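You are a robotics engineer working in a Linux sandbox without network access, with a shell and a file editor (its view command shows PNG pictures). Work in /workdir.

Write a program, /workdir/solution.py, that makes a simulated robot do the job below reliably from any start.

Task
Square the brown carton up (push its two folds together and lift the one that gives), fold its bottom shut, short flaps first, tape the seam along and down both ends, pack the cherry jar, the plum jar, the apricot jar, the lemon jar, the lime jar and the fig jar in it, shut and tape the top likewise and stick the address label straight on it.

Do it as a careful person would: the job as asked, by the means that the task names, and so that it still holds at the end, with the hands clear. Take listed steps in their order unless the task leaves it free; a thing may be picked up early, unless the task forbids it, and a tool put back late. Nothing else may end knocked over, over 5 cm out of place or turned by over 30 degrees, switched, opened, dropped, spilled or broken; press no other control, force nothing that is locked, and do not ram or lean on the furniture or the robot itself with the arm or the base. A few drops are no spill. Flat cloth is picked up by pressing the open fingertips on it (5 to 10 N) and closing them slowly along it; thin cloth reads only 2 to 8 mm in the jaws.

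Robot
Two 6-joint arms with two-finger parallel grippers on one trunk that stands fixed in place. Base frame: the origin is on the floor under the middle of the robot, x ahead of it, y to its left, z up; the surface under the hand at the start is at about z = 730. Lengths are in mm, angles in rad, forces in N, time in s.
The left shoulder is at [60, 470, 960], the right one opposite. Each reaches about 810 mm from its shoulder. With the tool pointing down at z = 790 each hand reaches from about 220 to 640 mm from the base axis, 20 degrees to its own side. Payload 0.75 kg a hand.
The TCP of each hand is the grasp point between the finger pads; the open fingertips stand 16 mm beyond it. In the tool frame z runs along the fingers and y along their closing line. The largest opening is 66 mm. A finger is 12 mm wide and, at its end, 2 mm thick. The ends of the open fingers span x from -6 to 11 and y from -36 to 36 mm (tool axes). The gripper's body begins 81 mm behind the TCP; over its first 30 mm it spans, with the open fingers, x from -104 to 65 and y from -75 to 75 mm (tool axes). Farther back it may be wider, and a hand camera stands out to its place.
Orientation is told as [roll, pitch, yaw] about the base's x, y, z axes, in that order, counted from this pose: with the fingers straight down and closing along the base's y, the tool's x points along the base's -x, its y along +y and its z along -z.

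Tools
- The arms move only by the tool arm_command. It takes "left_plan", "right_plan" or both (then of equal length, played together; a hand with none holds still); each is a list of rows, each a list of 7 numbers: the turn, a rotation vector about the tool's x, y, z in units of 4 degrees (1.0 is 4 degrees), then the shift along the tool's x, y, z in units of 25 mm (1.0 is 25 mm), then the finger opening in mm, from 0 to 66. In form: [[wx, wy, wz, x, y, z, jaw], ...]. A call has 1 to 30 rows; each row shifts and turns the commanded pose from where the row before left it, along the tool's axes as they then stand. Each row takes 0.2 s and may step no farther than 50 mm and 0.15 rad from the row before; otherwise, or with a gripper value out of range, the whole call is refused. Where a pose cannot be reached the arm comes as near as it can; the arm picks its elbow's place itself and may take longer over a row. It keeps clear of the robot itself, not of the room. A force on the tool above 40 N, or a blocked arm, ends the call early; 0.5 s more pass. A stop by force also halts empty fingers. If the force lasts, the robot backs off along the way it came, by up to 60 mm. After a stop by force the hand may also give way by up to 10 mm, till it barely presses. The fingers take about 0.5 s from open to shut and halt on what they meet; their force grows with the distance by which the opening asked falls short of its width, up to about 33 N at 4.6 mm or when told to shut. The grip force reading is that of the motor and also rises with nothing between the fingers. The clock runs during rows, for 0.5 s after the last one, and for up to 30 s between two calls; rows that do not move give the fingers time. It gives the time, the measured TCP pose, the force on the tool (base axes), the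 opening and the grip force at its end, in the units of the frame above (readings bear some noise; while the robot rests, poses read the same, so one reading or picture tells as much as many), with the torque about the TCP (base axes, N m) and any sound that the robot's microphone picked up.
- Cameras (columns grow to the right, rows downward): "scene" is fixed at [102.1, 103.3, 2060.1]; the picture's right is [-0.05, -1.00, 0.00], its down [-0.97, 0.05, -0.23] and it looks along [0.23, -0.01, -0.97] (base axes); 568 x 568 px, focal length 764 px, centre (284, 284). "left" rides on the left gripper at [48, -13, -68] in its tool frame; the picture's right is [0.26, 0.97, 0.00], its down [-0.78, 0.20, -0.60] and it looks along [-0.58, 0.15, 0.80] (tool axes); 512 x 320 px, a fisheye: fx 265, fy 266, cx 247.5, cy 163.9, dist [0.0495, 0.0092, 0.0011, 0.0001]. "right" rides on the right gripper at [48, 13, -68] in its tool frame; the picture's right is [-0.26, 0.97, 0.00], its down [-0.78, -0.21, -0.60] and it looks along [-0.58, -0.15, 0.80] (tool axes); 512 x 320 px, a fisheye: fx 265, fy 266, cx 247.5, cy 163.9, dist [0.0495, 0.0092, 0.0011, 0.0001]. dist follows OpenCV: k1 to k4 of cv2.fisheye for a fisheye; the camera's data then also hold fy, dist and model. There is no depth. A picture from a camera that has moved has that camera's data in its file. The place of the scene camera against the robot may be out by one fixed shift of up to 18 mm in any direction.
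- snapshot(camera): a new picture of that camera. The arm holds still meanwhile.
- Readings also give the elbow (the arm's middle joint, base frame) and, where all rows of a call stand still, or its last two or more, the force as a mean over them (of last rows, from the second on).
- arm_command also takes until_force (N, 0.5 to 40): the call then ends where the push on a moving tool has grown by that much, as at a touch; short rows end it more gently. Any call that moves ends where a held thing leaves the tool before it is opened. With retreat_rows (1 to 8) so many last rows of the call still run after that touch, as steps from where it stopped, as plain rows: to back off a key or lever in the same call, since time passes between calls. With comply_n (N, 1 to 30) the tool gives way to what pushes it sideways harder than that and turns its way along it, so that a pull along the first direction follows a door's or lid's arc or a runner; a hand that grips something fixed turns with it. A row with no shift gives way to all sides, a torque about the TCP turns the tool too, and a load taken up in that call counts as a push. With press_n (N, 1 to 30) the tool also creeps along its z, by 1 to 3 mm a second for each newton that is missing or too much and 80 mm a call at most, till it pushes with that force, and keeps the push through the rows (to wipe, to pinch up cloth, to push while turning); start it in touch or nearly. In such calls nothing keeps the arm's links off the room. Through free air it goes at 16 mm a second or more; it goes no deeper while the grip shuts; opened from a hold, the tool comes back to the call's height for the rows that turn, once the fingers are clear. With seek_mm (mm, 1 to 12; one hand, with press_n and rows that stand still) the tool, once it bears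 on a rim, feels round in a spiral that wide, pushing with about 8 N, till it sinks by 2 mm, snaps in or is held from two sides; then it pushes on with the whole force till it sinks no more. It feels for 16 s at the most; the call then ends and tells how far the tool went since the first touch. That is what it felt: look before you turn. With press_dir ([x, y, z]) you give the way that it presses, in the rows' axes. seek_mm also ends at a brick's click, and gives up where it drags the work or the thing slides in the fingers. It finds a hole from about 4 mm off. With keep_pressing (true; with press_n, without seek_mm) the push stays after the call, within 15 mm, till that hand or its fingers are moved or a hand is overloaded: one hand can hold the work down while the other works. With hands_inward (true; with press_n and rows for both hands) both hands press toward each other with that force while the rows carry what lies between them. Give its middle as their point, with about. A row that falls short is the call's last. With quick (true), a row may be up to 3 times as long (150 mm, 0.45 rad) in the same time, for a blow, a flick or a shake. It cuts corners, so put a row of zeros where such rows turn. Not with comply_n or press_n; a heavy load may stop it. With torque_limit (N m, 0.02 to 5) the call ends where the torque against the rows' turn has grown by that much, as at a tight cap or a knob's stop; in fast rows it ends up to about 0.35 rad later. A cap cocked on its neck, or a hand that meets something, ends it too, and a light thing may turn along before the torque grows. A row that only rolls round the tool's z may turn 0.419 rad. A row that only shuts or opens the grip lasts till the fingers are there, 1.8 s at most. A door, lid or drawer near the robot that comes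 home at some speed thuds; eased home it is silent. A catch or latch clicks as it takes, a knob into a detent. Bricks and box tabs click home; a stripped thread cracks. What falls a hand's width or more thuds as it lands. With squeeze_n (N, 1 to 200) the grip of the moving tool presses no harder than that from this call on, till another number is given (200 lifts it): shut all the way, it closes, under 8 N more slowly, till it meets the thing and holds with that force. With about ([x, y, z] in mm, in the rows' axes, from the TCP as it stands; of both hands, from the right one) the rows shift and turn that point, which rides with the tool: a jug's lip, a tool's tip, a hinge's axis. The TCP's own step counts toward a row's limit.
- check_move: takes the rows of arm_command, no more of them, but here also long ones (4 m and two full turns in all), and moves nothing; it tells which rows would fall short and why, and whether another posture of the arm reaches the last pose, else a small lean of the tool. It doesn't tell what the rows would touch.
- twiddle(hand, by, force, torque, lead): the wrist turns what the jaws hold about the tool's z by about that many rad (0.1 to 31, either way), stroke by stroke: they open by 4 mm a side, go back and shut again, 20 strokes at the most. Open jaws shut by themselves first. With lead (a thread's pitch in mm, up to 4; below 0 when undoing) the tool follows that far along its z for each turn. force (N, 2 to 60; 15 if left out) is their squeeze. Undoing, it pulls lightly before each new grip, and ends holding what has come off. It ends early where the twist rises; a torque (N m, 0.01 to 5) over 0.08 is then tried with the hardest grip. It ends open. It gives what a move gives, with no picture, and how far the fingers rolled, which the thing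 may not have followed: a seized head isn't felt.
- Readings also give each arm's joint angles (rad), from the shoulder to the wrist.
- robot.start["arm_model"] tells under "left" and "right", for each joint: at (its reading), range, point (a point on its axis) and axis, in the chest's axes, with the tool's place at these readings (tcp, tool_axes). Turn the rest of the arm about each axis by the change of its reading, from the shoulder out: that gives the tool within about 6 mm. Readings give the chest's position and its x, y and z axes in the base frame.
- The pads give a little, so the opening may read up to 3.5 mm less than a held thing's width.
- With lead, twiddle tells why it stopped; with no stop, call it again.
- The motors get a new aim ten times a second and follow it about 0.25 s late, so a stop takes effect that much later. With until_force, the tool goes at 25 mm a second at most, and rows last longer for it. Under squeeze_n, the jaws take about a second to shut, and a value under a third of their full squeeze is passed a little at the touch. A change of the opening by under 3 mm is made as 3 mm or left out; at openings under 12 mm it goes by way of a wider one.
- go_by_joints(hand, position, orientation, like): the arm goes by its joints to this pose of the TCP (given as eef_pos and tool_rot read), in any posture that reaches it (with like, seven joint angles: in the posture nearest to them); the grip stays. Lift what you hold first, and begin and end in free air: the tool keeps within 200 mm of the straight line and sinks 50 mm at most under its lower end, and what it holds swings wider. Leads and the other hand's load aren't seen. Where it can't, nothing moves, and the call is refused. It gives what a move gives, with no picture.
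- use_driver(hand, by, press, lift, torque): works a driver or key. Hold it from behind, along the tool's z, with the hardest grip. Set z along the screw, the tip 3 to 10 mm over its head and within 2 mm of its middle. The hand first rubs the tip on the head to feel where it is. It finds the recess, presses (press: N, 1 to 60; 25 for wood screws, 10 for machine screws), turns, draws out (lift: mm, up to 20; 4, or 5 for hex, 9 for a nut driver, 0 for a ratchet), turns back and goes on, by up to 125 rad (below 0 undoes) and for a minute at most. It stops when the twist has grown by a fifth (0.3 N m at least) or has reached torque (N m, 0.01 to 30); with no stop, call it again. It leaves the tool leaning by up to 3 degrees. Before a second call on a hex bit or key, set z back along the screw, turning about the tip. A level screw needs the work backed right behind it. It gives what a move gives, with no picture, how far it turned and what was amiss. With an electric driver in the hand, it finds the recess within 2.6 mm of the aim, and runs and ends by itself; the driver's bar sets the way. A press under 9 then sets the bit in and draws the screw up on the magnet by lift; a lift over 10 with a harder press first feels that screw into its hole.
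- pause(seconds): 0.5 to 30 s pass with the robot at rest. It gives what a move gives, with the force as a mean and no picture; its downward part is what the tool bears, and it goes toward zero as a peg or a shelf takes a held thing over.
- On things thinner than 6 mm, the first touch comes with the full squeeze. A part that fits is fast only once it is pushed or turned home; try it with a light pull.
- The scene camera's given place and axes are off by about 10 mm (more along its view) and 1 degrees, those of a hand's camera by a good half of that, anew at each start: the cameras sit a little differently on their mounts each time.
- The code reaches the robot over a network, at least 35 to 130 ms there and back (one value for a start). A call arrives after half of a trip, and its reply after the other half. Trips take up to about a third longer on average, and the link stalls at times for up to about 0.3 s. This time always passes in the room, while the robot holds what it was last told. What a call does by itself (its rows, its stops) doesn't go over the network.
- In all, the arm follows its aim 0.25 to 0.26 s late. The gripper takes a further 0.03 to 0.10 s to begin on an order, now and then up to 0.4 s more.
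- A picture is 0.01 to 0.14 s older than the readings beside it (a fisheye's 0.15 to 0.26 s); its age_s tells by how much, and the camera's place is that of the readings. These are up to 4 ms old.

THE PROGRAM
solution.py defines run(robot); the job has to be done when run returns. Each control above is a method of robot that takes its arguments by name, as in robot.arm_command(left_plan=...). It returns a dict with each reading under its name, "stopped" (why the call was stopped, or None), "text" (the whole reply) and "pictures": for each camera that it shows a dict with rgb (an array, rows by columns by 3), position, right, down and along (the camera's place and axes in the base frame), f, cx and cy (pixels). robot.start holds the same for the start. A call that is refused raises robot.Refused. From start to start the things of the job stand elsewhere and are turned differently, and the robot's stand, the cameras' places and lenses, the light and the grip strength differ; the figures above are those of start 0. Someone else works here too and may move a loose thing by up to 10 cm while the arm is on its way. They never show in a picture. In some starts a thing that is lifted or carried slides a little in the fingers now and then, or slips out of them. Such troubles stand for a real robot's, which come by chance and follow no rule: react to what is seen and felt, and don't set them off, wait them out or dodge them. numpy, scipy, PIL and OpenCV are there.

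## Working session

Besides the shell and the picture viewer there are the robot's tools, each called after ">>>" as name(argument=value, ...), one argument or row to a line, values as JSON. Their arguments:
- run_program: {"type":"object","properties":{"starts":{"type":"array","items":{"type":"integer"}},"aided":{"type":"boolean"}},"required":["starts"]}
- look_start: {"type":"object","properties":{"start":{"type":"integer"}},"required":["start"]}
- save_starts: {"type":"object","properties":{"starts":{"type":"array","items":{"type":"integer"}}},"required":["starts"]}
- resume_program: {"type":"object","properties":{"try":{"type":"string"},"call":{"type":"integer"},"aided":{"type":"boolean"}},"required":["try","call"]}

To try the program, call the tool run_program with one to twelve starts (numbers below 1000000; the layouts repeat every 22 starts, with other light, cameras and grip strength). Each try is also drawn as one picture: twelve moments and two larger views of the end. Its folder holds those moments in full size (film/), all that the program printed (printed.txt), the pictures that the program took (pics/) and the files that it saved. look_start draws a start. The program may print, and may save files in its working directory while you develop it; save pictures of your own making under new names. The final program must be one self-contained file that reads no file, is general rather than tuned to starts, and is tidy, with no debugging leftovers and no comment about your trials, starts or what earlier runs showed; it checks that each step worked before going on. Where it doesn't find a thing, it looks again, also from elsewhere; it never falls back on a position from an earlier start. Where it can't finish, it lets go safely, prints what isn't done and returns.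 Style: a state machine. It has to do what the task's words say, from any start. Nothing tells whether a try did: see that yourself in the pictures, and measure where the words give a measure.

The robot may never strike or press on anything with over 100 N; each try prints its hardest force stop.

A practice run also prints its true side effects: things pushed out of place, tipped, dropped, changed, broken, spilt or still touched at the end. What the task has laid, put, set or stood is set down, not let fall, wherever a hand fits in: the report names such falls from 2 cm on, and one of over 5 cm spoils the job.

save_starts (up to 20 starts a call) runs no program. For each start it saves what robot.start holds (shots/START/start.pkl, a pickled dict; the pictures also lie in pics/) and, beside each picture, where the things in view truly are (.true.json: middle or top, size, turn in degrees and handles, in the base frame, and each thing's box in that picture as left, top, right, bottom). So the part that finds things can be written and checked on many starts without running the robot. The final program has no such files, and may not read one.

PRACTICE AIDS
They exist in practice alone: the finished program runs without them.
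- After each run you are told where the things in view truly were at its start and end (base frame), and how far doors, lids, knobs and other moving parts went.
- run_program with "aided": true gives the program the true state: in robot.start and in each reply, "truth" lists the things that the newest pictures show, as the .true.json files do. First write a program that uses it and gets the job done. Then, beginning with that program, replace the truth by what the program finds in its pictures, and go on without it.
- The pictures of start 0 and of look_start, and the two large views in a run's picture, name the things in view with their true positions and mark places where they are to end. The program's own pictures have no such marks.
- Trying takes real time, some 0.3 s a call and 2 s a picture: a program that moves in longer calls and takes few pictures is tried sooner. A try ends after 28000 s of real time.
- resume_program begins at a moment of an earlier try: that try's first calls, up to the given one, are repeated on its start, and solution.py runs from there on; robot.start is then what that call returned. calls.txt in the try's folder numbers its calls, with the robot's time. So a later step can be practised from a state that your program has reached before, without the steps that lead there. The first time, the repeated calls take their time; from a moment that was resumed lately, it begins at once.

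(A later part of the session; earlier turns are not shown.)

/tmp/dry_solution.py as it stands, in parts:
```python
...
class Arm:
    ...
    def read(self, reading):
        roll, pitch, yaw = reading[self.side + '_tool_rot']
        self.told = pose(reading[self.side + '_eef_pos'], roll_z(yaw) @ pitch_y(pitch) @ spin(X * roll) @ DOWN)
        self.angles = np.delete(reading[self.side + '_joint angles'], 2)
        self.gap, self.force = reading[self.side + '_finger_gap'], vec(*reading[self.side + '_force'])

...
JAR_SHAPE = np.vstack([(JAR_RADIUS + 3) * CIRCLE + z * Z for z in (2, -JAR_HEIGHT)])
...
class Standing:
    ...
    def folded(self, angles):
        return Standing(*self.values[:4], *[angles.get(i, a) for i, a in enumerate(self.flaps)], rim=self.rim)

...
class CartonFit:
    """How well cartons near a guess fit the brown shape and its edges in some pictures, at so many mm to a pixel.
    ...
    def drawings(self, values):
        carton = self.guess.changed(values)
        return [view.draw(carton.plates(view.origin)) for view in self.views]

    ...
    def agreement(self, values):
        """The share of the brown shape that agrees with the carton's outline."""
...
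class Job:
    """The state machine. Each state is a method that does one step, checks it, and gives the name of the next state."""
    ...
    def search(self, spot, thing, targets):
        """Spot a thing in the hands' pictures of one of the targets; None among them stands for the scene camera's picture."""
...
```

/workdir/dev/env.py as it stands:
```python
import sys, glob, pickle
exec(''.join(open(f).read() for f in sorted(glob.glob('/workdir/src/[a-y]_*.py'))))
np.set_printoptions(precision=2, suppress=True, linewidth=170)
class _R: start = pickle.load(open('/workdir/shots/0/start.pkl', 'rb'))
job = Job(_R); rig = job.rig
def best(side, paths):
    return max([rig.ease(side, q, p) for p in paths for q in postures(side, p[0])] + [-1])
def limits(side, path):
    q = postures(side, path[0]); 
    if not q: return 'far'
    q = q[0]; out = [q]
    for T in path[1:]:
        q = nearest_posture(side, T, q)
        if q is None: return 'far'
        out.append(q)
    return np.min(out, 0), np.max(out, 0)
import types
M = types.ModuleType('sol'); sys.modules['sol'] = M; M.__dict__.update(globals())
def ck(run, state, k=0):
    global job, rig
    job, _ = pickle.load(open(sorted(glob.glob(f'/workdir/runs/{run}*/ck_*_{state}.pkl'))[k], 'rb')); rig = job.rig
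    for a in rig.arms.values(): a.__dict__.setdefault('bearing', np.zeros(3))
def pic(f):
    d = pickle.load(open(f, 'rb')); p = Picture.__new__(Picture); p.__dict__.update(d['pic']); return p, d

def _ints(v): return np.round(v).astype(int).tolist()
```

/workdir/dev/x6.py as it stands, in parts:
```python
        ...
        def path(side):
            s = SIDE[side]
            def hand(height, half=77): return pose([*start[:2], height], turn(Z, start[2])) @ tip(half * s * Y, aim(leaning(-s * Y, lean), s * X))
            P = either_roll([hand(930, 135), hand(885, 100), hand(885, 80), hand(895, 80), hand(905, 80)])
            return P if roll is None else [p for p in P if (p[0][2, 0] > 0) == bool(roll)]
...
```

```bash
cd /workdir; grep -v '^     #' runs/105_start151/log.txt | grep -n "" | sed -n '/hold_shut/,$p' | cut -c1-170 | head -150
```

```text
80:hold_shut @292
81:  [456] held L e[2,3,2] 0d F[1,-4,-4] g22 R e[3,0,-3] 0d F[-2,-1,23] g30 S[344,45,38,0,90,90,90,88] t[0.0,0.0,916.91] roller[-145,-4,39] h92 ax[0,0]
82:  [456] refit 0.75 [-10.  12.  -8.   8.] L e[2,3,2] 0d F[1,-4,-4] g22 R e[3,0,-3] 0d F[-2,-1,23] g30 S[344,45,38,0,90,90,90,88] t[0.01,0.0,916.93] roller[-145,-4,39] h
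83:tape @300
84:  [458] (-153,36) f0 {} L e[2,2,4] 0d F[-1,-9,-1] g22 R e[3,0,-3] 0d F[-2,-2,24] g30 S[344,45,38,0,90,90,90,88] t[0.01,0.0,916.93] roller[-146,35,39] h91 ax[8,1]
85:  [460] (-129,-50) f0 {} L e[5,3,8] 1d F[-1,0,-2] g22 R e[3,0,-3] 0d F[-1,-1,24] g30 S[344,45,38,0,90,90,90,88] t[0.01,0.0,916.93] roller[-123,29,-43] h94 ax[7,0]
86:  [461] grip [143,34,107] droop 39 err[-0.2,2.3,-3.0][-0.0,0.8,-0.4]
87:  [463] (-129,-50) f0 {} L e[4,3,5] 1d F[0,1,-3] g22 R e[3,0,-3] 0d F[-3,-1,24] g30 S[344,45,38,0,90,90,90,88] t[0.01,0.0,916.93] roller[-121,30,-43] h95 ax[7,0]
88:  [467] (-120.5,-50) f-6 {} L e[0,0,-3] 1d F[-4,-5,-3] g22 R e[4,0,-3] 0d F[-2,-1,24] g30 S[344,45,38,0,90,90,90,88] t[0.01,0.0,916.93] roller[-120,25,-54] h94 ax[8,-1
89:  [469] (-120.5,-50) f-9 {} L e[4,2,-3] 1d F[-3,5,-6] g24 R e[4,0,-3] 0d F[-2,-1,24] g30 S[344,45,38,0,90,90,90,88] t[0.01,0.0,916.96] roller[-121,21,-57] h92 ax[8,-2]
90:  [471] (-120.5,-50) f-12 {} L e[6,0,-1] 1d F[-4,2,-6] g24 R e[4,0,-3] 0d F[0,-1,24] g30 S[345,45,38,0,90,90,90,88] t[0.0,0.01,917.3] roller[-123,18,-55] h92 ax[8,-2]
91:  [473] (-120.5,-50) f-15 {} L e[10,1,2] 2d F[-4,0,-4] g25 R e[4,-1,-3] 0d F[-1,-1,25] g30 S[345,46,38,0,90,90,90,88] t[0.0,0.01,917.43] roller[-121,16,-52] h92 ax[8,-
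92:  [474] (-120.5,-27) f-15 {} L e[9,1,-4] 2d F[-4,-5,-10] g25 R e[4,-1,-3] 0d F[0,0,25] g30 S[345,46,37,0,90,90,90,88] t[-0.0,0.0,917.94] roller[-119,19,-35] h93 ax[8,-
93:  [476] (-120.5,-27) f-18 {} L e[11,1,0] 3d F[-6,-4,-6] g26 R e[4,0,-3] 1d F[0,0,25] g30 S[347,48,37,0,90,90,90,88] t[-0.02,0.0,919.84] roller[-120,16,-31] h93 ax[8,-1
94:  [478] (-120.5,-27) f-21 {} L e[13,1,4] 2d F[-9,-3,-3] g26 R e[4,0,-2] 2d F[1,-1,27] g30 S[350,50,38,0,90,90,90,88] t[-0.04,0.0,921.61] roller[-117,16,-26] h94 ax[8,-
95:  [480] (-120.5,-8) f-15 {} L e[12,2,-3] 3d F[-5,-5,-9] g26 R e[4,-1,-3] 1d F[-1,0,25] g30 S[347,48,38,0,90,90,90,89] t[-0.02,0.0,919.19] roller[-120,20,-15] h92 ax[8,
96:  [481] (-120.5,-8) f-18 {} L e[13,1,1] 3d F[-6,-2,-7] g26 R e[4,0,-2] 1d F[-1,0,26] g30 S[349,48,38,0,90,90,90,88] t[-0.03,0.01,920.18] roller[-118,17,-10] h93 ax[8,-
97:  [483] (-120.5,-8) f-21 {} L e[12,2,4] 3d F[-7,-1,-5] g26 R e[4,0,-1] 2d F[0,0,27] g30 S[351,50,38,0,90,90,90,88] t[-0.05,0.01,922.23] roller[-118,17,-7] h94 ax[8,-1]
98:  [485] (-126,4) f0 {} L e[0,-1,-2] 1d F[0,-2,-6] g22 R e[5,-1,-3] 0d F[0,0,24] g30 S[346,46,38,0,90,90,90,89] t[0.01,0.0,916.96] roller[-130,2,-3] h93 ax[9,-9]
99:  [486] (-126,16) f0 {} L e[-1,-2,-4] 1d F[0,-1,-8] g22 R e[4,-1,-3] 0d F[0,0,25] g30 S[346,46,38,0,90,90,90,89] t[0.01,0.0,916.96] roller[-133,4,7] h93 ax[9,-9]
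100:  [487] (-116,30) f0 {} L e[-2,-2,-1] 1d F[-2,-4,-5] g22 R e[4,-1,-3] 0d F[1,0,25] g30 S[346,46,38,0,90,90,90,89] t[0.01,0.0,916.96] roller[-121,3,24] h90 ax[9,-9]
101:  [489] (-95,24) f0 {} L e[-1,-2,-2] 0d F[2,-8,-2] g22 R e[4,-1,-3] 0d F[0,0,24] g30 S[346,46,38,0,90,90,90,89] t[0.01,0.0,916.96] roller[-100,-1,17] h90 ax[9,-9]
102:  [490] grip [129,33,133] droop 49 err[0.1,3.3,-3.4][-0.0,0.9,-0.5]
103:  [492] (-95,24) f0 {} L e[-2,-1,1] 0d F[-3,7,-8] g22 R e[4,-1,-3] 0d F[0,0,25] g30 S[346,46,38,0,90,90,90,89] t[0.01,0.0,916.96] roller[-96,26,25] h92 ax[8,0]
104:  [494] (-95,14.5) f0 {} L e[1,0,-1] 0d F[1,-5,5] g22 R e[4,-1,-3] 0d F[-1,-1,25] g30 S[346,46,38,0,90,90,90,89] t[0.01,0.0,916.96] roller[-93,27,14] h92 ax[8,1]
105:  [495] (-93,14.5) f0 {} L e[0,-2,-1] 1d F[0,-7,9] g22 R e[4,-1,-3] 0d F[0,0,24] g30 S[346,45,38,0,92,90,92,89] t[0.01,0.0,916.96] roller[-93,27,14] h92 ax[9,1]
106:  [496] (-70,14.5) f0 {} L e[-1,-2,-1] 1d F[1,-7,7] g22 R e[4,-1,-3] 0d F[0,0,24] g30 S[346,45,38,0,92,90,92,89] t[0.01,0.0,916.96] roller[-73,24,13] h91 ax[9,1]
107:  [499] (-10,14.5) f0 {} L e[0,1,-1] 0d F[-3,2,-1] g22 R e[4,-1,-4] 0d F[0,0,25] g30 S[348,43,38,0,93,91,93,89] t[0.01,0.0,916.94] roller[-10,19,13] h86 ax[8,1]
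108:  note: ['heard: rip']
109:  [507] (50,14.5) f0 {'rip': 1} L e[4,-1,0] 1d F[-5,3,2] g22 R e[0,2,-3] 1d F[0,0,21] g30 S[347,43,38,0,90,90,90,90] t[0.0,0.0,916.97] roller[53,7,14] h84 ax[9,2]
110:  note: ['heard: rip, rip']
111:  [510] (102,14.5) f0 {'rip': 2} L e[4,0,0] 1d F[-6,3,3] g22 R e[0,2,-3] 1d F[1,0,21] g30 S[347,43,38,0,90,90,90,90] t[0.0,0.0,916.97] roller[105,-1,14] h80 ax[9,2]
112:  [511] (112,24) f0 {} L e[5,4,5] 1d F[-7,4,-8] g22 R e[0,2,-3] 1d F[0,0,23] g30 S[347,43,38,0,90,90,90,90] t[0.0,0.0,916.97] roller[122,0,28] h78 ax[9,2]
113:  [513] (128,20) f0 {} L e[6,7,4] 2d F[-10,4,-9] g22 R e[0,2,-3] 1d F[0,0,22] g30 S[347,43,38,0,90,90,90,90] t[0.0,0.0,916.97] roller[141,-3,21] h64 ax[10,1]
114:  [515] (132,4) f0 {} L e[6,8,3] 2d F[-12,3,-8] g22 R e[0,2,-3] 1d F[1,1,22] g30 S[347,43,38,0,90,90,90,90] t[0.0,0.0,916.97] roller[146,-1,1] h49 ax[10,1]
115:  [516] (128,-7) f0 {} L e[6,10,2] 2d F[-14,2,-7] g22 R e[0,2,-3] 1d F[0,0,23] g30 S[347,43,38,0,90,90,90,90] t[0.0,0.0,916.97] roller[143,-1,-12] h39 ax[10,0]
116:  [517] grip [131,34,130] droop 48 err[2.4,4.9,-2.2][-0.0,1.4,0.6]
117:  [519] (128,-7) f0 {} L e[8,9,-8] 1d F[17,-4,-4] g22 R e[1,2,-3] 1d F[1,1,22] g30 S[347,43,38,0,90,90,90,90] t[0.0,0.0,916.97] roller[140,-4,-19] h37 ax[9,0]
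118:  note: ['heard: rip']
119:  [523] (120.5,-8) f6 {'rip': 1} L e[1,-2,-5] 0d F[15,0,-4] g22 R e[1,2,-3] 1d F[0,0,22] g30 S[347,43,38,0,90,90,90,90] t[0.0,0.0,916.97] roller[125,4,-19] h39 ax[12,
120:  note: ['heard: rip']
121:  [525] (120.5,-28) f9 {'rip': 1} L e[-3,-5,-2] 1d F[0,4,-3] g24 R e[1,2,-3] 1d F[0,-1,23] g30 S[347,43,38,0,90,90,90,90] t[0.0,0.0,916.97] roller[125,14,-36] h39 ax[
122:  note: ['heard: rip']
123:  [527] (120.5,-50) f9 {'rip': 1} L e[-3,-6,4] 1d F[5,3,-1] g24 R e[1,2,-3] 1d F[0,0,23] g30 S[347,43,38,0,90,90,90,90] t[0.0,0.0,916.97] roller[127,13,-54] h40 ax[15
124:  note: ['heard: snap']
125:  [530] (120.5,-50) f9 {'snap': 1} L e[-1,-3,2] 1d F[13,1,-3] g24 R e[1,2,-3] 1d F[0,0,23] g30 S[346,43,38,0,90,90,90,90] t[-0.0,0.0,916.97] roller[137,19,-52] h62 ax
126:  [532] (142,-42) f0 {} L e[-1,0,7] 0d F[-10,2,-7] g23 R e[1,2,-3] 1d F[0,0,23] g30 S[346,43,38,0,90,90,90,90] t[-0.0,0.0,916.97] roller[152,-13,-43] h61 ax[8,0]
127:  [534] (140,35) f0 {} L e[-1,-2,-3] 1d F[0,-1,-8] g23 R e[1,2,-3] 1d F[0,0,23] g30 S[346,43,38,0,90,90,90,90] t[-0.0,0.0,916.97] roller[148,-13,26] h65 ax[8,0]
128:  [540] heard 0 {} {'rip': 2} 3 L e[-1,-3,1] 0d F[2,-1,-7] g23 S[347,44,38,0,90,90,85,90] t[0.0,0.0,916.84] roller[147,-14,29] h65 ax[9,0]
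129:return_gun @353
130:  [555] down L e[4,-2,0] 1d F[-5,0,1] g22 S[346,44,38,0,85,49,90,49] t[0.01,-0.01,917.33] roller[441,191,-159] h178 ax[2,57]
131:check_tape @360
132:  [570] look 360-367 [0.98] S[346,45,38,-1,85,89,85,85] err[0.0,1.5,0.4,-0.6,-5.0,-0.4,-5.0,-5.0]
133:fetch_gun @367
134:  [580] gun [576,467,759] 9 err[-0.3,1.5,-0.4][-0.0,-0.0,0.2]
135:  [589] at handle L e[0,-2,-1] 0d F[-4,0,3] g56 S[346,45,38,-1,85,89,85,85]
136:  [590] pinched 22.0 L e[1,-1,-1] 0d F[-6,-1,7] g22 S[346,45,38,-1,85,89,85,85]
137:  [595] grip [146,32,103] droop 38 err[-1.2,3.3,4.5][0.0,-0.4,1.3]
138:aim_gun @385
139:  [607] grip [144,34,104] droop 38 err[0.2,3.9,-1.9][0.0,0.8,-0.4]
140:  [607] aimed L e[1,2,2] 0d F[0,-1,-8] g22 S[345,43,38,0,85,90,90,90] t[-0.0,-0.0,916.8] roller[-144,-3,39] h92 ax[-1,0]
141:hold_shut @392
142:  [617] held L e[2,3,7] 1d F[0,-5,-4] g22 R e[4,-1,-3] 0d F[0,0,27] g30 S[347,44,38,0,90,90,90,90] t[0.0,0.0,916.92] roller[-145,-2,44] h92 ax[-1,0]
143:  [617] refit 0.77 [-6.   5.5 -8.   8. ] L e[2,3,7] 1d F[0,-5,-4] g22 R e[4,-1,-3] 0d F[0,0,27] g30 S[347,44,38,0,85,90,90,90] t[0.01,0.0,917.01] roller[-145,-3,44] h
144:tape @398
145:  [618] (-153,36) f0 {} L e[2,2,2] 1d F[0,-10,0] g22 R e[4,-1,-3] 1d F[0,-1,27] g30 S[347,44,38,0,85,90,90,90] t[0.01,0.0,917.01] roller[-147,29,38] h91 ax[7,1]
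146:  [620] (-129,-50) f0 {} L e[3,4,7] 1d F[0,0,-2] g22 R e[4,-1,-3] 1d F[-1,0,27] g30 S[347,44,38,0,85,90,90,90] t[0.01,0.0,917.01] roller[-123,25,-43] h94 ax[7,0]
147:  [622] grip [144,34,103] droop 38 err[-0.1,2.7,-2.9][-0.0,0.7,-0.3]
148:  [623] (-129,-50) f0 {} L e[4,4,5] 1d F[-2,2,-4] g22 R e[4,-1,-3] 1d F[-1,-1,28] g30 S[346,43,38,0,85,90,90,90] t[0.0,0.01,917.0] roller[-120,25,-45] h95 ax[7,0]
149:  [627] (-120.5,-50) f-6 {} L e[2,1,-2] 1d F[-5,-3,-4] g23 R e[4,-1,-3] 1d F[-1,-1,28] g30 S[346,43,38,0,85,90,90,90] t[0.0,0.01,917.0] roller[-121,21,-55] h93 ax[7,0
150:  [628] (-120.5,-50) f-9 {} L e[6,2,-2] 1d F[-5,4,-5] g24 R e[4,-1,-3] 1d F[0,-1,28] g30 S[346,43,38,0,85,90,90,90] t[0.0,0.01,917.0] roller[-120,18,-56] h91 ax[7,-1]
151:  [630] (-120.5,-50) f-12 {} L e[7,1,-1] 1d F[-5,2,-5] g24 R e[4,-1,-3] 1d F[-1,0,29] g30 S[346,44,38,0,85,90,90,90] t[-0.0,0.01,917.11] roller[-121,15,-55] h91 ax[7,
152:  [632] (-120.5,-50) f-15 {} L e[11,1,0] 1d F[-5,1,-5] g25 R e[4,-1,-3] 1d F[-1,-1,28] g30 S[345,45,38,0,85,90,90,90] t[-0.0,0.01,917.23] roller[-119,11,-54] h91 ax[7
153:  [634] (-120.5,-27) f-15 {} L e[10,1,-4] 2d F[-5,-4,-9] g25 R e[4,-1,-3] 1d F[0,0,28] g30 S[346,46,38,0,85,90,90,90] t[-0.01,0.01,917.98] roller[-120,15,-36] h91 ax[
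154:  [635] (-120.5,-27) f-18 {} L e[11,2,-1] 1d F[-6,-2,-7] g25 R e[4,-1,-3] 1d F[0,0,30] g30 S[347,47,38,0,85,90,90,90] t[-0.03,0.01,919.34] roller[-118,13,-32] h92 ax[
155:  [637] (-120.5,-27) f-21 {} L e[12,2,2] 2d F[-8,-2,-5] g26 R e[4,0,-2] 2d F[1,0,29] g30 S[351,48,39,0,85,90,90,90] t[-0.04,0.01,921.23] roller[-117,12,-28] h94 ax[7,
156:  [639] (-120.5,-8) f-15 {} L e[13,2,-4] 3d F[-6,-5,-9] g26 R e[4,-1,-3] 1d F[0,1,27] g30 S[349,46,39,0,85,90,90,90] t[-0.02,0.01,919.06] roller[-118,16,-17] h92 ax[8
157:  [641] (-120.5,-8) f-18 {} L e[13,3,-1] 2d F[-6,-3,-8] g26 R e[5,-1,-2] 2d F[1,0,29] g30 S[349,47,39,0,85,90,90,90] t[-0.03,0.01,920.03] roller[-117,15,-13] h92 ax[7
158:  [642] (-120.5,-8) f-21 {} L e[13,2,2] 2d F[-9,-1,-6] g26 R e[4,0,-2] 2d F[1,0,30] g30 S[352,49,39,0,85,90,90,90] t[-0.05,0.0,922.0] roller[-117,14,-9] h94 ax[8,-1]
159:  [644] (-126,4) f0 {} L e[1,-1,-5] 1d F[1,-2,-7] g22 R e[5,-1,-3] 1d F[0,0,27] g30 S[346,45,39,0,85,90,90,90] t[0.0,0.01,917.02] roller[-128,-6,-5] h93 ax[9,-10]
160:  [645] (-126,16) f0 {} L e[0,-1,-5] 1d F[0,-1,-8] g22 R e[5,-1,-3] 1d F[-1,-1,29] g30 S[346,45,39,0,85,90,90,90] t[0.0,0.01,917.02] roller[-129,-4,6] h93 ax[9,-9]
161:  [647] (-116,30) f0 {} L e[-1,-1,-2] 0d F[0,-1,-8] g22 R e[4,-1,-3] 1d F[0,-1,28] g30 S[346,45,39,0,85,90,90,90] t[0.0,0.01,917.02] roller[-121,-7,23] h90 ax[8,-10]
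162:  [648] (-95,24) f0 {} L e[0,-1,-3] 0d F[1,-8,-1] g22 R e[4,-1,-3] 1d F[0,0,28] g30 S[346,45,39,0,85,90,90,90] t[0.0,0.01,917.02] roller[-98,-11,16] h90 ax[8,-10]
163:  [649] grip [129,33,130] droop 49 err[0.5,3.0,-1.0][0.0,0.1,-0.4]
164:  [651] (-95,24) f0 {} L e[-1,-1,1] 1d F[-2,7,-9] g22 R e[4,-1,-3] 1d F[-1,0,28] g30 S[346,45,39,0,85,90,90,90] t[0.0,0.01,917.02] roller[-92,18,25] h92 ax[9,0]
165:  [652] (-95,14.5) f0 {} L e[-1,0,0] 0d F[0,-2,0] g22 R e[4,-1,-3] 1d F[0,-1,28] g30 S[346,45,39,0,85,90,90,90] t[0.0,0.01,917.02] roller[-94,20,14] h92 ax[8,0]
166:  [654] (-93,14.5) f0 {} L e[-2,-2,-1] 1d F[0,-6,9] g22 R e[4,-1,-3] 1d F[0,-1,28] g30 S[346,45,39,0,85,90,90,90] t[0.0,0.01,917.02] roller[-95,18,14] h92 ax[9,0]
167:  [655] (-70,14.5) f0 {} L e[-3,-2,0] 1d F[0,-6,7] g22 R e[4,-1,-3] 1d F[0,-1,28] g30 S[346,45,39,0,85,90,91,90] t[0.0,0.01,917.02] roller[-76,16,14] h91 ax[9,0]
168:  note: ['heard: rip']
169:  [658] (-10,14.5) f0 {'rip': 1} L e[0,-1,0] 0d F[1,-2,3] g22 R e[4,-1,-3] 1d F[0,0,28] g30 S[350,40,39,0,85,90,91,90] t[0.0,0.01,917.02] roller[-8,14,14] h86 ax[9,1]
170:  note: ['heard: rip, rip']
171:  [666] (50,14.5) f0 {'rip': 1} L e[3,-2,-1] 0d F[-6,3,2] g22 R e[1,2,-4] 1d F[-2,-2,26] g30 S[349,42,39,0,85,90,90,90] t[0.0,0.01,917.03] roller[53,2,14] h84 ax[8,2]
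172:  note: ['heard: rip, rip']
173:  [668] (102,14.5) f0 {'rip': 2} L e[8,2,-6] 1d F[-3,4,-4] g22 R e[0,3,-3] 1d F[0,-1,26] g30 S[349,42,39,0,85,90,90,90] t[0.0,0.01,917.03] roller[116,-4,9] h82 ax[9,3
174:  [670] (112,24) f0 {} L e[4,3,5] 1d F[-8,4,-9] g22 R e[0,3,-3] 1d F[0,-2,27] g30 S[349,42,39,0,85,90,90,90] t[0.0,0.01,917.03] roller[123,-6,28] h78 ax[9,2]
175:  [671] (128,20) f0 {} L e[6,6,5] 2d F[-10,4,-8] g22 R e[0,3,-3] 1d F[-1,-1,27] g30 S[349,42,39,0,85,90,90,90] t[0.0,0.01,917.03] roller[141,-9,22] h64 ax[9,1]
176:  [672] (132,4) f0 {} L e[7,7,3] 2d F[-12,3,-7] g22 R e[0,3,-3] 1d F[0,-1,26] g30 S[349,42,39,0,85,90,90,90] t[0.0,0.01,917.03] roller[148,-8,1] h49 ax[10,1]
177:  [674] (128,-7) f0 {} L e[6,7,3] 2d F[-4,1,-3] g22 R e[0,3,-3] 1d F[-1,0,27] g30 S[349,42,39,0,85,90,90,90] t[0.0,0.01,917.03] roller[143,-7,-12] h39 ax[10,1]
178:  [675] grip [131,34,127] droop 47 err[-0.1,3.1,-3.3][0.0,1.7,-0.1]
179:  [677] (128,-7) f0 {} L e[8,6,-8] 1d F[16,-3,-2] g22 R e[0,3,-3] 1d F[0,0,26] g30 S[349,42,39,0,90,90,90,90] t[-0.0,0.0,916.94] roller[139,-10,-19] h37 ax[9,1]
180:  note: ['heard: rip']
181:  [681] (120.5,-8) f6 {'rip': 1} L e[1,-2,-6] 1d F[18,-1,-4] g23 R e[0,3,-3] 1d F[0,-1,27] g30 S[349,42,39,0,90,90,90,90] t[-0.0,0.0,916.94] roller[125,-4,-19] h38 ax
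182:  note: ['heard: rip']
183:  [683] (120.5,-28) f9 {'rip': 1} L e[-2,-4,0] 1d F[3,3,-2] g24 R e[0,3,-3] 1d F[-1,-1,26] g30 S[349,42,39,0,90,90,90,90] t[-0.0,0.0,916.94] roller[128,6,-36] h40 ax[
184:  note: ['heard: rip']
185:  [684] (120.5,-50) f9 {'rip': 1} L e[-3,-5,0] 1d F[6,3,0] g24 R e[0,3,-3] 1d F[0,-1,27] g30 S[349,42,39,0,90,90,90,90] t[-0.0,0.0,916.94] roller[128,9,-58] h40 ax[14
186:  note: ['heard: snap']
187:  [688] (120.5,-50) f9 {'snap': 1} L e[0,-2,1] 2d F[15,2,-2] g24 R e[0,3,-3] 1d F[-1,0,26] g30 S[349,42,39,0,90,90,90,90] t[-0.0,0.0,916.94] roller[137,13,-52] h61 ax
188:  [689] (142,-42) f0 {} L e[0,0,3] 1d F[-10,2,-6] g23 R e[0,4,-4] 1d F[-1,-1,27] g30 S[349,42,39,0,90,90,90,90] t[-0.0,0.0,916.94] roller[151,-19,-46] h61 ax[8,0]
189:  [691] (140,35) f0 {} L e[-1,-2,0] 0d F[0,0,-8] g23 R e[0,4,-4] 1d F[0,-1,26] g30 S[349,42,39,0,90,90,90,90] t[-0.0,0.0,916.94] roller[149,-20,27] h65 ax[8,-1]
190:  [697] heard 0 {'rip': 1} {'rip': 2} 3 L e[-1,-2,3] 0d F[2,0,-5] g23 S[349,44,39,0,90,90,85,90] t[0.0,0.0,916.8] roller[149,-21,30] h65 ax[8,-1]
191:return_gun @449
192:  [712] down L e[4,-2,2] 1d F[-4,-1,2] g22 S[340,51,30,7,85,89,85,85] roller[413,236,-157] h178 ax[2,57]
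193:check_tape @456
194:  [727] look 456-463 [0.98] S[348,44,40,0,85,86,85,84] err[-0.8,0.1,0.9,0.0,-5.0,-4.5,-5.0,0.0]
195:fetch_gun @463
196:  [735] gun [572,467,758] 8 err[-0.7,2.7,-1.0][-0.0,-0.0,0.4]
197:  [743] at handle L e[0,-1,-1] 0d F[-3,1,3] g56 S[348,44,40,0,85,86,85,84]
198:  [744] pinched 22.0 L e[0,-1,-2] 0d F[-2,-1,4] g22 S[348,44,40,0,85,86,85,84]
199:  [749] grip [146,32,105] droop 38 err[-0.3,3.3,4.1][-0.0,-0.4,1.4]
200:aim_gun @478
201:  [761] grip [143,34,105] droop 39 err[0.5,4.0,-3.3][-0.0,1.0,-0.2]
202:  [761] aimed L e[1,1,2] 0d F[-1,6,-8] g22 S[348,43,39,0,85,90,90,90] t[-0.0,0.0,916.81] roller[-145,-4,39] h92 ax[-1,0]
203:hold_shut @485
204:  [770] held L e[2,0,3] 0d F[0,2,-6] g22 R e[4,-1,-3] 1d F[0,0,27] g30 S[349,43,39,0,90,90,90,90] t[0.01,0.0,917.01] roller[-148,-6,40] h92 ax[-1,0]
205:  [770] refit 0.78 [-6.   7.  -6.7  6. ] L e[2,0,3] 0d F[0,2,-6] g22 R e[4,-1,-3] 1d F[0,0,27] g30 S[349,43,39,0,85,90,90,90] t[0.01,0.0,917.19] roller[-147,-6,40] h9
206:tape @490
207:  [771] (-153,36) f0 {} L e[2,1,2] 1d F[0,-9,-2] g22 R e[4,-1,-3] 1d F[0,0,28] g30 S[349,43,39,0,85,90,90,90] t[0.01,0.0,917.19] roller[-145,25,39] h91 ax[6,1]
208:  [774] (-129,-50) f0 {} L e[4,2,8] 1d F[-1,-1,0] g22 R e[4,-1,-3] 1d F[1,0,28] g30 S[349,43,39,0,85,90,90,90] t[0.01,0.0,917.19] roller[-122,20,-42] h95 ax[6,0]
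209:  [775] grip [144,34,105] droop 39 err[-0.3,3.1,-3.1][-0.0,0.8,-0.3]
210:  [776] (-129,-50) f0 {} L e[5,2,6] 1d F[-1,1,-1] g22 R e[4,-1,-3] 1d F[0,0,28] g30 S[349,43,39,0,85,90,90,90] t[-0.0,0.01,916.91] roller[-121,20,-44] h94 ax[6,0]
211:  [781] (-120.5,-50) f-6 {} L e[0,0,-4] 0d F[-3,-8,-5] g22 R e[4,-2,-3] 1d F[0,0,28] g30 S[349,43,39,0,85,90,90,90] t[-0.0,0.01,916.91] roller[-122,20,-55] h93 ax[6,0
212:  [782] (-120.5,-50) f-9 {} L e[4,3,-3] 1d F[-4,0,-5] g24 R e[4,-2,-3] 1d F[1,0,28] g30 S[349,43,39,0,85,90,90,90] t[0.0,0.01,916.97] roller[-120,17,-57] h92 ax[5,-1]
213:  [784] (-120.5,-50) f-12 {} L e[7,2,1] 1d F[-5,3,-5] g24 R e[4,-2,-4] 1d F[0,0,28] g30 S[349,43,39,0,85,90,90,90] t[0.0,0.01,916.97] roller[-119,13,-52] h92 ax[5,-1]
214:  [786] (-120.5,-50) f-15 {} L e[9,1,2] 2d F[-6,-2,-3] g25 R e[4,-2,-3] 1d F[1,1,29] g30 S[348,44,39,0,85,90,90,90] t[-0.01,0.01,917.18] roller[-118,10,-52] h92 ax[6,
215:  [788] (-120.5,-27) f-15 {} L e[8,0,-5] 2d F[-5,-5,-8] g25 R e[4,-1,-3] 1d F[1,-1,29] g30 S[348,45,39,0,85,90,90,90] t[-0.01,0.01,917.92] roller[-118,14,-36] h93 ax[
216:  [790] (-120.5,-27) f-18 {} L e[10,1,-1] 2d F[-6,-7,-6] g25 R e[5,-1,-3] 1d F[1,0,29] g30 S[351,46,39,0,85,90,90,90] t[-0.03,0.01,919.97] roller[-118,13,-31] h93 ax[
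217:  [791] (-120.5,-27) f-21 {} L e[11,1,1] 1d F[-8,-2,-5] g25 R e[4,-1,-2] 2d F[1,1,31] g30 S[353,48,40,0,85,90,90,90] t[-0.04,0.01,921.07] roller[-118,12,-29] h94 ax[6
218:  [793] (-120.5,-8) f-15 {} L e[11,2,-4] 2d F[-5,-5,-9] g25 R e[4,-1,-3] 1d F[1,0,27] g30 S[351,46,39,0,85,90,90,90] t[-0.02,0.01,919.02] roller[-119,16,-15] h92 ax[6
219:  [795] (-120.5,-8) f-18 {} L e[11,2,-1] 2d F[-7,-3,-6] g25 R e[4,-1,-2] 1d F[1,1,29] g30 S[352,47,39,0,85,90,90,90] t[-0.03,0.01,920.04] roller[-118,14,-12] h93 ax[6
220:  [797] (-120.5,-8) f-21 {} L e[12,2,3] 2d F[-8,-2,-4] g25 R e[5,-1,-1] 2d F[-1,0,30] g30 S[356,49,40,0,85,90,90,90] t[-0.06,0.01,922.06] roller[-117,13,-7] h94 ax[7,
221:  [798] (-126,4) f0 {} L e[0,-2,-4] 0d F[0,-2,-7] g22 R e[5,-2,-4] 1d F[-1,-2,28] g30 S[350,44,40,0,85,90,90,90] t[0.0,0.01,916.98] roller[-131,-4,-5] h93 ax[8,-9]
222:  [800] (-126,16) f0 {} L e[-1,-1,-5] 0d F[0,-1,-8] g22 R e[5,-2,-4] 1d F[0,0,27] g30 S[350,44,40,0,85,90,90,90] t[0.0,0.01,916.98] roller[-130,-4,5] h93 ax[8,-9]
223:  [801] (-116,30) f0 {} L e[-2,-2,-4] 1d F[1,-1,-7] g22 R e[5,-2,-4] 1d F[0,-1,28] g30 S[350,44,40,0,85,90,90,90] t[0.0,0.01,916.98] roller[-120,-5,21] h90 ax[7,-9]
224:  [803] (-95,24) f0 {} L e[-2,-1,-3] 0d F[1,-8,-2] g22 R e[5,-2,-4] 1d F[-1,-1,28] g30 S[350,44,40,0,85,90,90,90] t[0.0,0.01,916.98] roller[-100,-7,15] h90 ax[8,-9]
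225:  [804] grip [130,33,130] droop 49 err[-0.2,1.8,-1.7][-0.0,0.4,-0.7]
226:  [806] (-95,24) f0 {} L e[-1,-1,1] 0d F[-2,8,-8] g22 R e[5,-2,-4] 1d F[-1,-2,27] g30 S[350,44,40,0,85,90,90,90] t[0.0,0.01,916.98] roller[-95,19,25] h92 ax[7,0]
227:  [808] (-95,14.5) f0 {} L e[1,-1,-1] 0d F[1,-3,2] g22 R e[5,-2,-4] 1d F[-1,-1,28] g30 S[350,44,40,0,85,90,90,90] t[0.0,0.01,916.98] roller[-92,19,15] h92 ax[7,0]
228:  [809] (-93,14.5) f0 {} L e[0,-1,-1] 0d F[2,-7,8] g22 R e[5,-2,-4] 1d F[0,0,28] g30 S[350,44,40,0,85,90,90,90] t[0.0,0.01,916.98] roller[-92,18,14] h92 ax[7,0]
229:  [810] (-70,14.5) f0 {} L e[-2,-1,0] 1d F[1,-8,8] g22 R e[5,-2,-4] 1d F[0,-1,28] g30 S[350,44,40,0,85,90,90,90] t[0.0,0.01,916.98] roller[-74,16,13] h91 ax[7,0]
```

```bash
cd /workdir; grep -H "refit" runs/10[0-5]_start*/log.txt | sed 's/L e\[.*g30 S/S/' | awk '{print}' | grep -v "refit 0.9[5-9]" | cut -c1-150; grep -H "refit" runs/10[0-5]_start*/log.txt | sed 's/L e\[.*g30 S/S/' | grep -E "6\. +6\.|2\. +9\.|3\.5 +3\." | cut -c1-150; ls runs/105_start151/ | head -80; cat src/c_fit.py
```

```text
runs/101_start69/log.txt:  [462] refit 0.92 [ 2.  -4.  -0.3  0.5] S[343,41,36,-1,90,90,90,88] t[0.0,0.0,916.92] roller[-153,6,47] h96 ax[0,0]
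runs/101_start79/log.txt:  [469] refit 0.94 [ 2.  -1.5  0.5  0. ] S[349,39,39,0,90,90,90,88] t[0.0,0.0,916.93] roller[-160,3,49] h95 ax[0,0]
runs/101_start87/log.txt:  [589] refit 0.93 [-8. -6.  2.  0.] S[326,36,40,0,90,90,90,88] t[0.0,0.0,916.92] roller[-152,-14,42] h95 ax[1,-5]
runs/103_start130/log.txt:  [442] refit 0.91 [2.  0.  0.5 1.3] S[346,43,36,0,90,90,90,88] t[0.0,0.0,916.92] roller[-157,6,42] h97 ax[-2,1]
runs/104_start131/log.txt:  [538] refit 0.93 [ 1.5 -2.5  0.   1.5] S[351,40,38,0,90,90,90,87] t[0.0,0.0,916.95] roller[-153,-7,36] h97 ax[-1,-2]
runs/104_start141/log.txt:  [444] refit 0.92 [ 2.  -4.  -0.5  1.7] S[346,46,41,0,90,90,90,88] t[0.01,0.0,916.95] roller[-158,6,39] h95 ax[-1,2]
runs/104_start141/log.txt:  [1348] refit 0.93 [-1.  0.  0.  1.] S[374,37,43,0,90,90,90,88] t[-0.0,0.01,843.09] roller[-159,0,45] h96 ax[1,0]
runs/105_start131/log.txt:  [533] refit 0.90 [ 0.   2.5  1.  -1.5] S[346,47,38,0,90,90,90,88] t[0.0,0.0,916.94] roller[-150,-18,30] h93 ax[0,-6]
runs/105_start145/log.txt:  [517] refit 0.68 [0. 2. 1. 5.] S[340,39,36,0,90,90,90,88] t[0.0,0.0,916.92] roller[-152,4,48] h91 ax[0,2]
runs/105_start145/log.txt:  [1220] refit 0.91 [0. 0. 0. 0.] S[369,40,35,0,90,90,90,88] t[-0.0,0.0,843.12] roller[-147,-2,47] h92 ax[-1,0]
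runs/105_start148/log.txt:  [465] refit 0.69 [-1.  4.  0.  0.] S[339,47,36,0,90,90,90,88] t[0.0,0.0,916.93] roller[-155,-5,45] h90 ax[0,0]
runs/105_start148/log.txt:  [1117] refit 0.83 [0.5 2.  0.  2. ] S[374,39,37,0,90,90,90,88] t[-0.0,0.01,843.09] roller[-153,2,41] h91 ax[0,2]
runs/105_start150/log.txt:  [427] refit 0.94 [-2. -4.  0.  1.] S[344,39,38,0,90,90,90,88] t[0.01,0.0,916.93] roller[-152,0,44] h90 ax[1,0]
runs/105_start151/log.txt:  [456] refit 0.75 [-10.  12.  -8.   8.] S[344,45,38,0,90,90,90,88] t[0.01,0.0,916.93] roller[-145,-4,39] h92 ax[0,0]
runs/105_start151/log.txt:  [617] refit 0.77 [-6.   5.5 -8.   8. ] S[347,44,38,0,85,90,90,90] t[0.01,0.0,917.01] roller[-145,-3,44] h92 ax[-1,0]
runs/105_start151/log.txt:  [770] refit 0.78 [-6.   7.  -6.7  6. ] S[349,43,39,0,85,90,90,90] t[0.01,0.0,917.19] roller[-147,-6,40] h92 ax[-1,0]
runs/105_start151/log.txt:  [927] refit 0.79 [-6.   8.5 -6.   5.2] S[353,43,40,0,90,90,90,90] t[0.01,0.0,917.02] roller[-145,-6,42] h92 ax[-1,0]
runs/101_start69/log.txt:  [1126] refit 0.95 [6.  6.  0.5 7.5] S[362,42,39,1,90,90,90,88] t[-0.0,0.01,843.09] roller[-169,7,44] h96 ax[1,1]
runs/104_start135/log.txt:  [715] refit 0.97 [ 2.  9.  0. -1.] S[337,42,37,0,90,90,90,88] t[0.0,0.0,916.92] roller[-163,-33,50] h96 ax[1,-9]
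runs/105_start135/log.txt:  [462] refit 0.97 [ 3.5  3.   1.8 -2.3] S[344,41,39,0,90,90,90,87] t[0.0,0.0,916.95] roller[-150,-20,43] h92 ax[1,-5]
calls.txt
ck_031_make_room.pkl
ck_052_make_room.pkl
ck_075_make_room.pkl
ck_096_make_room.pkl
ck_115_make_room.pkl
ck_115_slide.pkl
ck_129_make_room.pkl
ck_129_square.pkl
ck_160_stand.pkl
ck_176_crease.pkl
ck_191_crease.pkl
ck_204_fold_short.pkl
ck_219_fold_long.pkl
ck_242_fold_last.pkl
ck_255_press_long.pkl
ck_269_fetch_gun.pkl
ck_285_aim_gun.pkl
ck_292_hold_shut.pkl
ck_300_tape.pkl
ck_353_return_gun.pkl
ck_360_check_tape.pkl
ck_367_fetch_gun.pkl
ck_385_aim_gun.pkl
ck_392_hold_shut.pkl
ck_398_tape.pkl
ck_449_return_gun.pkl
ck_456_check_tape.pkl
ck_463_fetch_gun.pkl
ck_478_aim_gun.pkl
ck_485_hold_shut.pkl
ck_490_tape.pkl
ck_541_return_gun.pkl
ck_548_check_tape.pkl
ck_555_fetch_gun.pkl
ck_573_aim_gun.pkl
ck_580_hold_shut.pkl
ck_585_tape.pkl
ck_638_return_gun.pkl
ck_645_check_tape.pkl
ck_651_fetch_gun.pkl
film
film.png
log.txt
p_003_scene.pkl
p_006_left.pkl
p_007_right.pkl
p_010_left.pkl
p_011_right.pkl
p_014_left.pkl
p_015_right.pkl
p_018_left.pkl
p_019_right.pkl
p_022_left.pkl
p_023_right.pkl
p_027_left.pkl
p_028_right.pkl
p_030_scene.pkl
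p_031_scene.pkl
p_038_right.pkl
p_052_scene.pkl
p_059_right.pkl
p_075_scene.pkl
p_082_left.pkl
p_096_scene.pkl
p_103_left.pkl
p_115_scene.pkl
p_126_left.pkl
p_127_right.pkl
p_129_scene.pkl
p_157_left.pkl
p_158_right.pkl
p_160_scene.pkl
p_173_left.pkl
p_174_right.pkl
p_176_scene.pkl
p_188_left.pkl
p_189_right.pkl
p_191_scene.pkl
p_201_left.pkl


# ---------------------------------------------------------------- fitting shapes to pictures

CORNERS = np.array([(a, b, c) for a in (-1, 1) for b in (-1, 1) for c in (-1, 1)], float)
CIRCLE = np.array([level(a) for a in range(0, 360, 10)])
BALL = np.array([level(a) * cos(b) + Z * sin(b) for a in range(0, 360, 45) for b in (-90, -45, 0, 45, 90)])
JAR_SHAPE = np.vstack([(JAR_RADIUS + 3) * CIRCLE + z * Z for z in (2, -JAR_HEIGHT)])


def warmth(colours):
    red, _, blue = np.moveaxis(colours, -1, 0)
    return (red - blue) / (red + blue + 0.03)


def is_brown(colours):
    """From -1 to 1, how surely each pixel shows card. A dark one may show something in front of it."""
    sure = np.clip(np.minimum(warmth(colours) - 0.085, 0.62 - warmth(colours)) / 0.045, -1, 1)
    return np.maximum(sure, -np.clip(colours.mean(2) * 2.5 - 0.4, 0.15, 1)).astype(np.float32)


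class View:
    """The part of a picture round a point, as a pinhole camera with so many mm to a pixel there would see it."""

    def __init__(self, picture, centre, reach, scale):
        self.origin, self.half = picture.T[:3, 3], round(reach / scale)
        self.R, self.focal = aim(centre - self.origin, picture.T[:3, 1]), np.linalg.norm(centre - self.origin) / scale
        rays = np.stack(np.meshgrid(*[np.arange(-self.half, self.half + 1.0)] * 2, [self.focal]), -1)[:, :, 0]
        pixels = picture.project(self.origin + rays @ self.R.T)
        self.shown = picture.shows(pixels)
        self.colours = cv2.GaussianBlur(sample(balanced(picture), pixels), (0, 0), 0.8)
        light = np.sqrt(self.colours.mean(2)) * self.shown
        self.slopes = [np.minimum(np.abs(np.diff(light, axis=axis)) / scale, 0.04) / 0.04 - 0.15 for axis in (0, 1)]
        self.scale = scale

    def project(self, points):
        p = (points - self.origin) @ self.R
        return self.half + self.focal * p[:, :2] / np.maximum(p[:, 2:], 5)

    def draw(self, solids):
        """An image that holds the number, from 1 on, of the last of the convex solids that covers each pixel."""
        image = np.zeros(self.shown.shape, np.uint8)
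        for number, points in enumerate(solids, 1):
            cv2.fillConvexPoly(image, cv2.convexHull(np.round(16 * self.project(points)).astype(np.int32)), number, shift=4)
        return image

    def outline(self, points):
        """Points along the outline of a convex solid, and the outward direction at each of them in the view."""
        pixels = self.project(points)
        hull = cv2.convexHull(pixels.astype(np.float32), returnPoints=False).ravel()
        along, outward = [], []
        for a, b in zip(hull, np.roll(hull, -1)):
            length = np.linalg.norm(pixels[b] - pixels[a])
            n = min(int(length / 5 + 0.7), 80)
            along += [points[a] + (points[b] - points[a]) * (k + 0.5) / n for k in range(n)]
            outward += [(pixels[b] - pixels[a])[::-1] * (1, -1) / length] * n
        return np.reshape(along, (-1, 3)), np.reshape(outward, (-1, 2))

    def edge_support(self, image):
        """How much of the drawing's outlines, in mm, lies on edges in the picture."""
        return (self.slopes[0][image[1:] != image[:-1]].sum() + self.slopes[1][image[:, 1:] != image[:, :-1]].sum()) * self.scale

    def area_support(self, region, likeness):
        """The sum of the likeness over a region, in square mm."""
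        return cv2.mean(likeness, region.view(np.uint8))[0] * np.count_nonzero(region) * self.scale ** 2


def climb(score, values, strides, sizes):
    """Search for the values with the best score, along each of the strides in turn and in ever shorter steps."""
    best = score(values)
    for size in sizes:
        for stride in strides:
            for step in (size * stride, -size * stride):
                start = best
                while (trial := max((score(values + k * step), k) for k in (1, 2)))[0] > best:
                    best, values = trial[0], values + trial[1] * step
                if best > start:
                    break
    return values
```

```bash
cd /workdir; cat > /tmp/r1.py <<'EOF'
exec(open('dev/env.py').read()); Job.lay=None
import os
out=[]
for run in ('105_start151','105_start145','105_start148','105_start150'):
    f=sorted(glob.glob(f'runs/{run}/ck_*_tape.pkl')); f=[x for x in f if re.search(r'ck_\d+_tape',x)][0] if (re:=__import__('re')) else 0
    n=int(os.path.basename(f)[3:6])
    p=[x for x in sorted(glob.glob(f'runs/{run}/p_*_scene.pkl')) if int(os.path.basename(x)[2:5])<=n][-1]
    ck(run,'hold_shut',0)
    P,d=pic(p)
    g=job.carton.folded({1:90,3:90})
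    fit=CartonFit([P],g,1.0,[lid+JAR_SHAPE for lid in job.jars.values()])
    v=fit.views[0]; im=(np.clip(v.colours,0,1)**0.7*255).astype(np.uint8); br=((fit.browns[0]+1)*127).astype(np.uint8)
    dr=fit.drawings(g.values)[0]; e=(dr[1:,1:]!=dr[:-1,1:])|(dr[1:,1:]!=dr[1:,:-1])
    br=np.dstack([br]*3); br[1:,1:][e]=(255,0,0)
    out.append(cv2.resize(np.vstack([im,br]),(380,760)))
    print(run,p,g.values,fit.agreement(g.values))
cv2.imwrite('v/r1.png',np.hstack(out)[...,::-1])
EOF
timeout 200 python3 /tmp/r1.py; grep -n "def balanced" -A14 src/*.py
```

```text
105_start151 runs/105_start151/p_300_scene.pkl [344.    43.48  37.5    0.12  85.    90.    85.    90.  ] 0.7732595211871776
105_start145 runs/105_start145/p_337_scene.pkl [341.48  37.52  36.5    0.36  85.    90.    85.    90.  ] 0.6702400638649713
105_start148 runs/105_start148/p_309_scene.pkl [340.    43.    35.76   0.02  83.75  90.    85.    90.  ] 0.6414824646485272
105_start150 runs/105_start150/p_260_scene.pkl [346.    40.    37.     1.02  89.35  90.    85.    90.  ] 0.9225650803533212
src/b_jars.py:12:def balanced(picture):
src/b_jars.py-13-    """The picture with the table's colour made 1, 1, 1."""
src/b_jars.py-14-    if not hasattr(picture, 'white'):
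src/b_jars.py-15-        rgb = picture.rgb[::4, ::4].reshape(-1, 3).astype(float) + 1
src/b_jars.py-16-        pale = rgb[rgb.min(1) > 0.72 * rgb.max(1)]
src/b_jars.py-17-        pale = pale if len(pale) > 100 else rgb
src/b_jars.py-18-        picture.white = np.median(pale[pale.sum(1) >= np.percentile(pale.sum(1), 70)], axis=0)
src/b_jars.py-19-    return (picture.rgb / picture.white).astype(np.float32)
src/b_jars.py-20-
src/b_jars.py-21-
src/b_jars.py-22-def plan_view(picture, low, high, z, step):
src/b_jars.py-23-    """The picture as it lies on a level: its colours, where it shows anything, and the points."""
src/b_jars.py-24-    xs, ys = np.meshgrid(np.arange(low[0], high[0], step), np.arange(low[1], high[1], step), indexing='ij')
src/b_jars.py-25-    points = np.stack([xs, ys, np.full(xs.shape, z)], -1)
src/b_jars.py-26-    pixels = picture.project(points)
```

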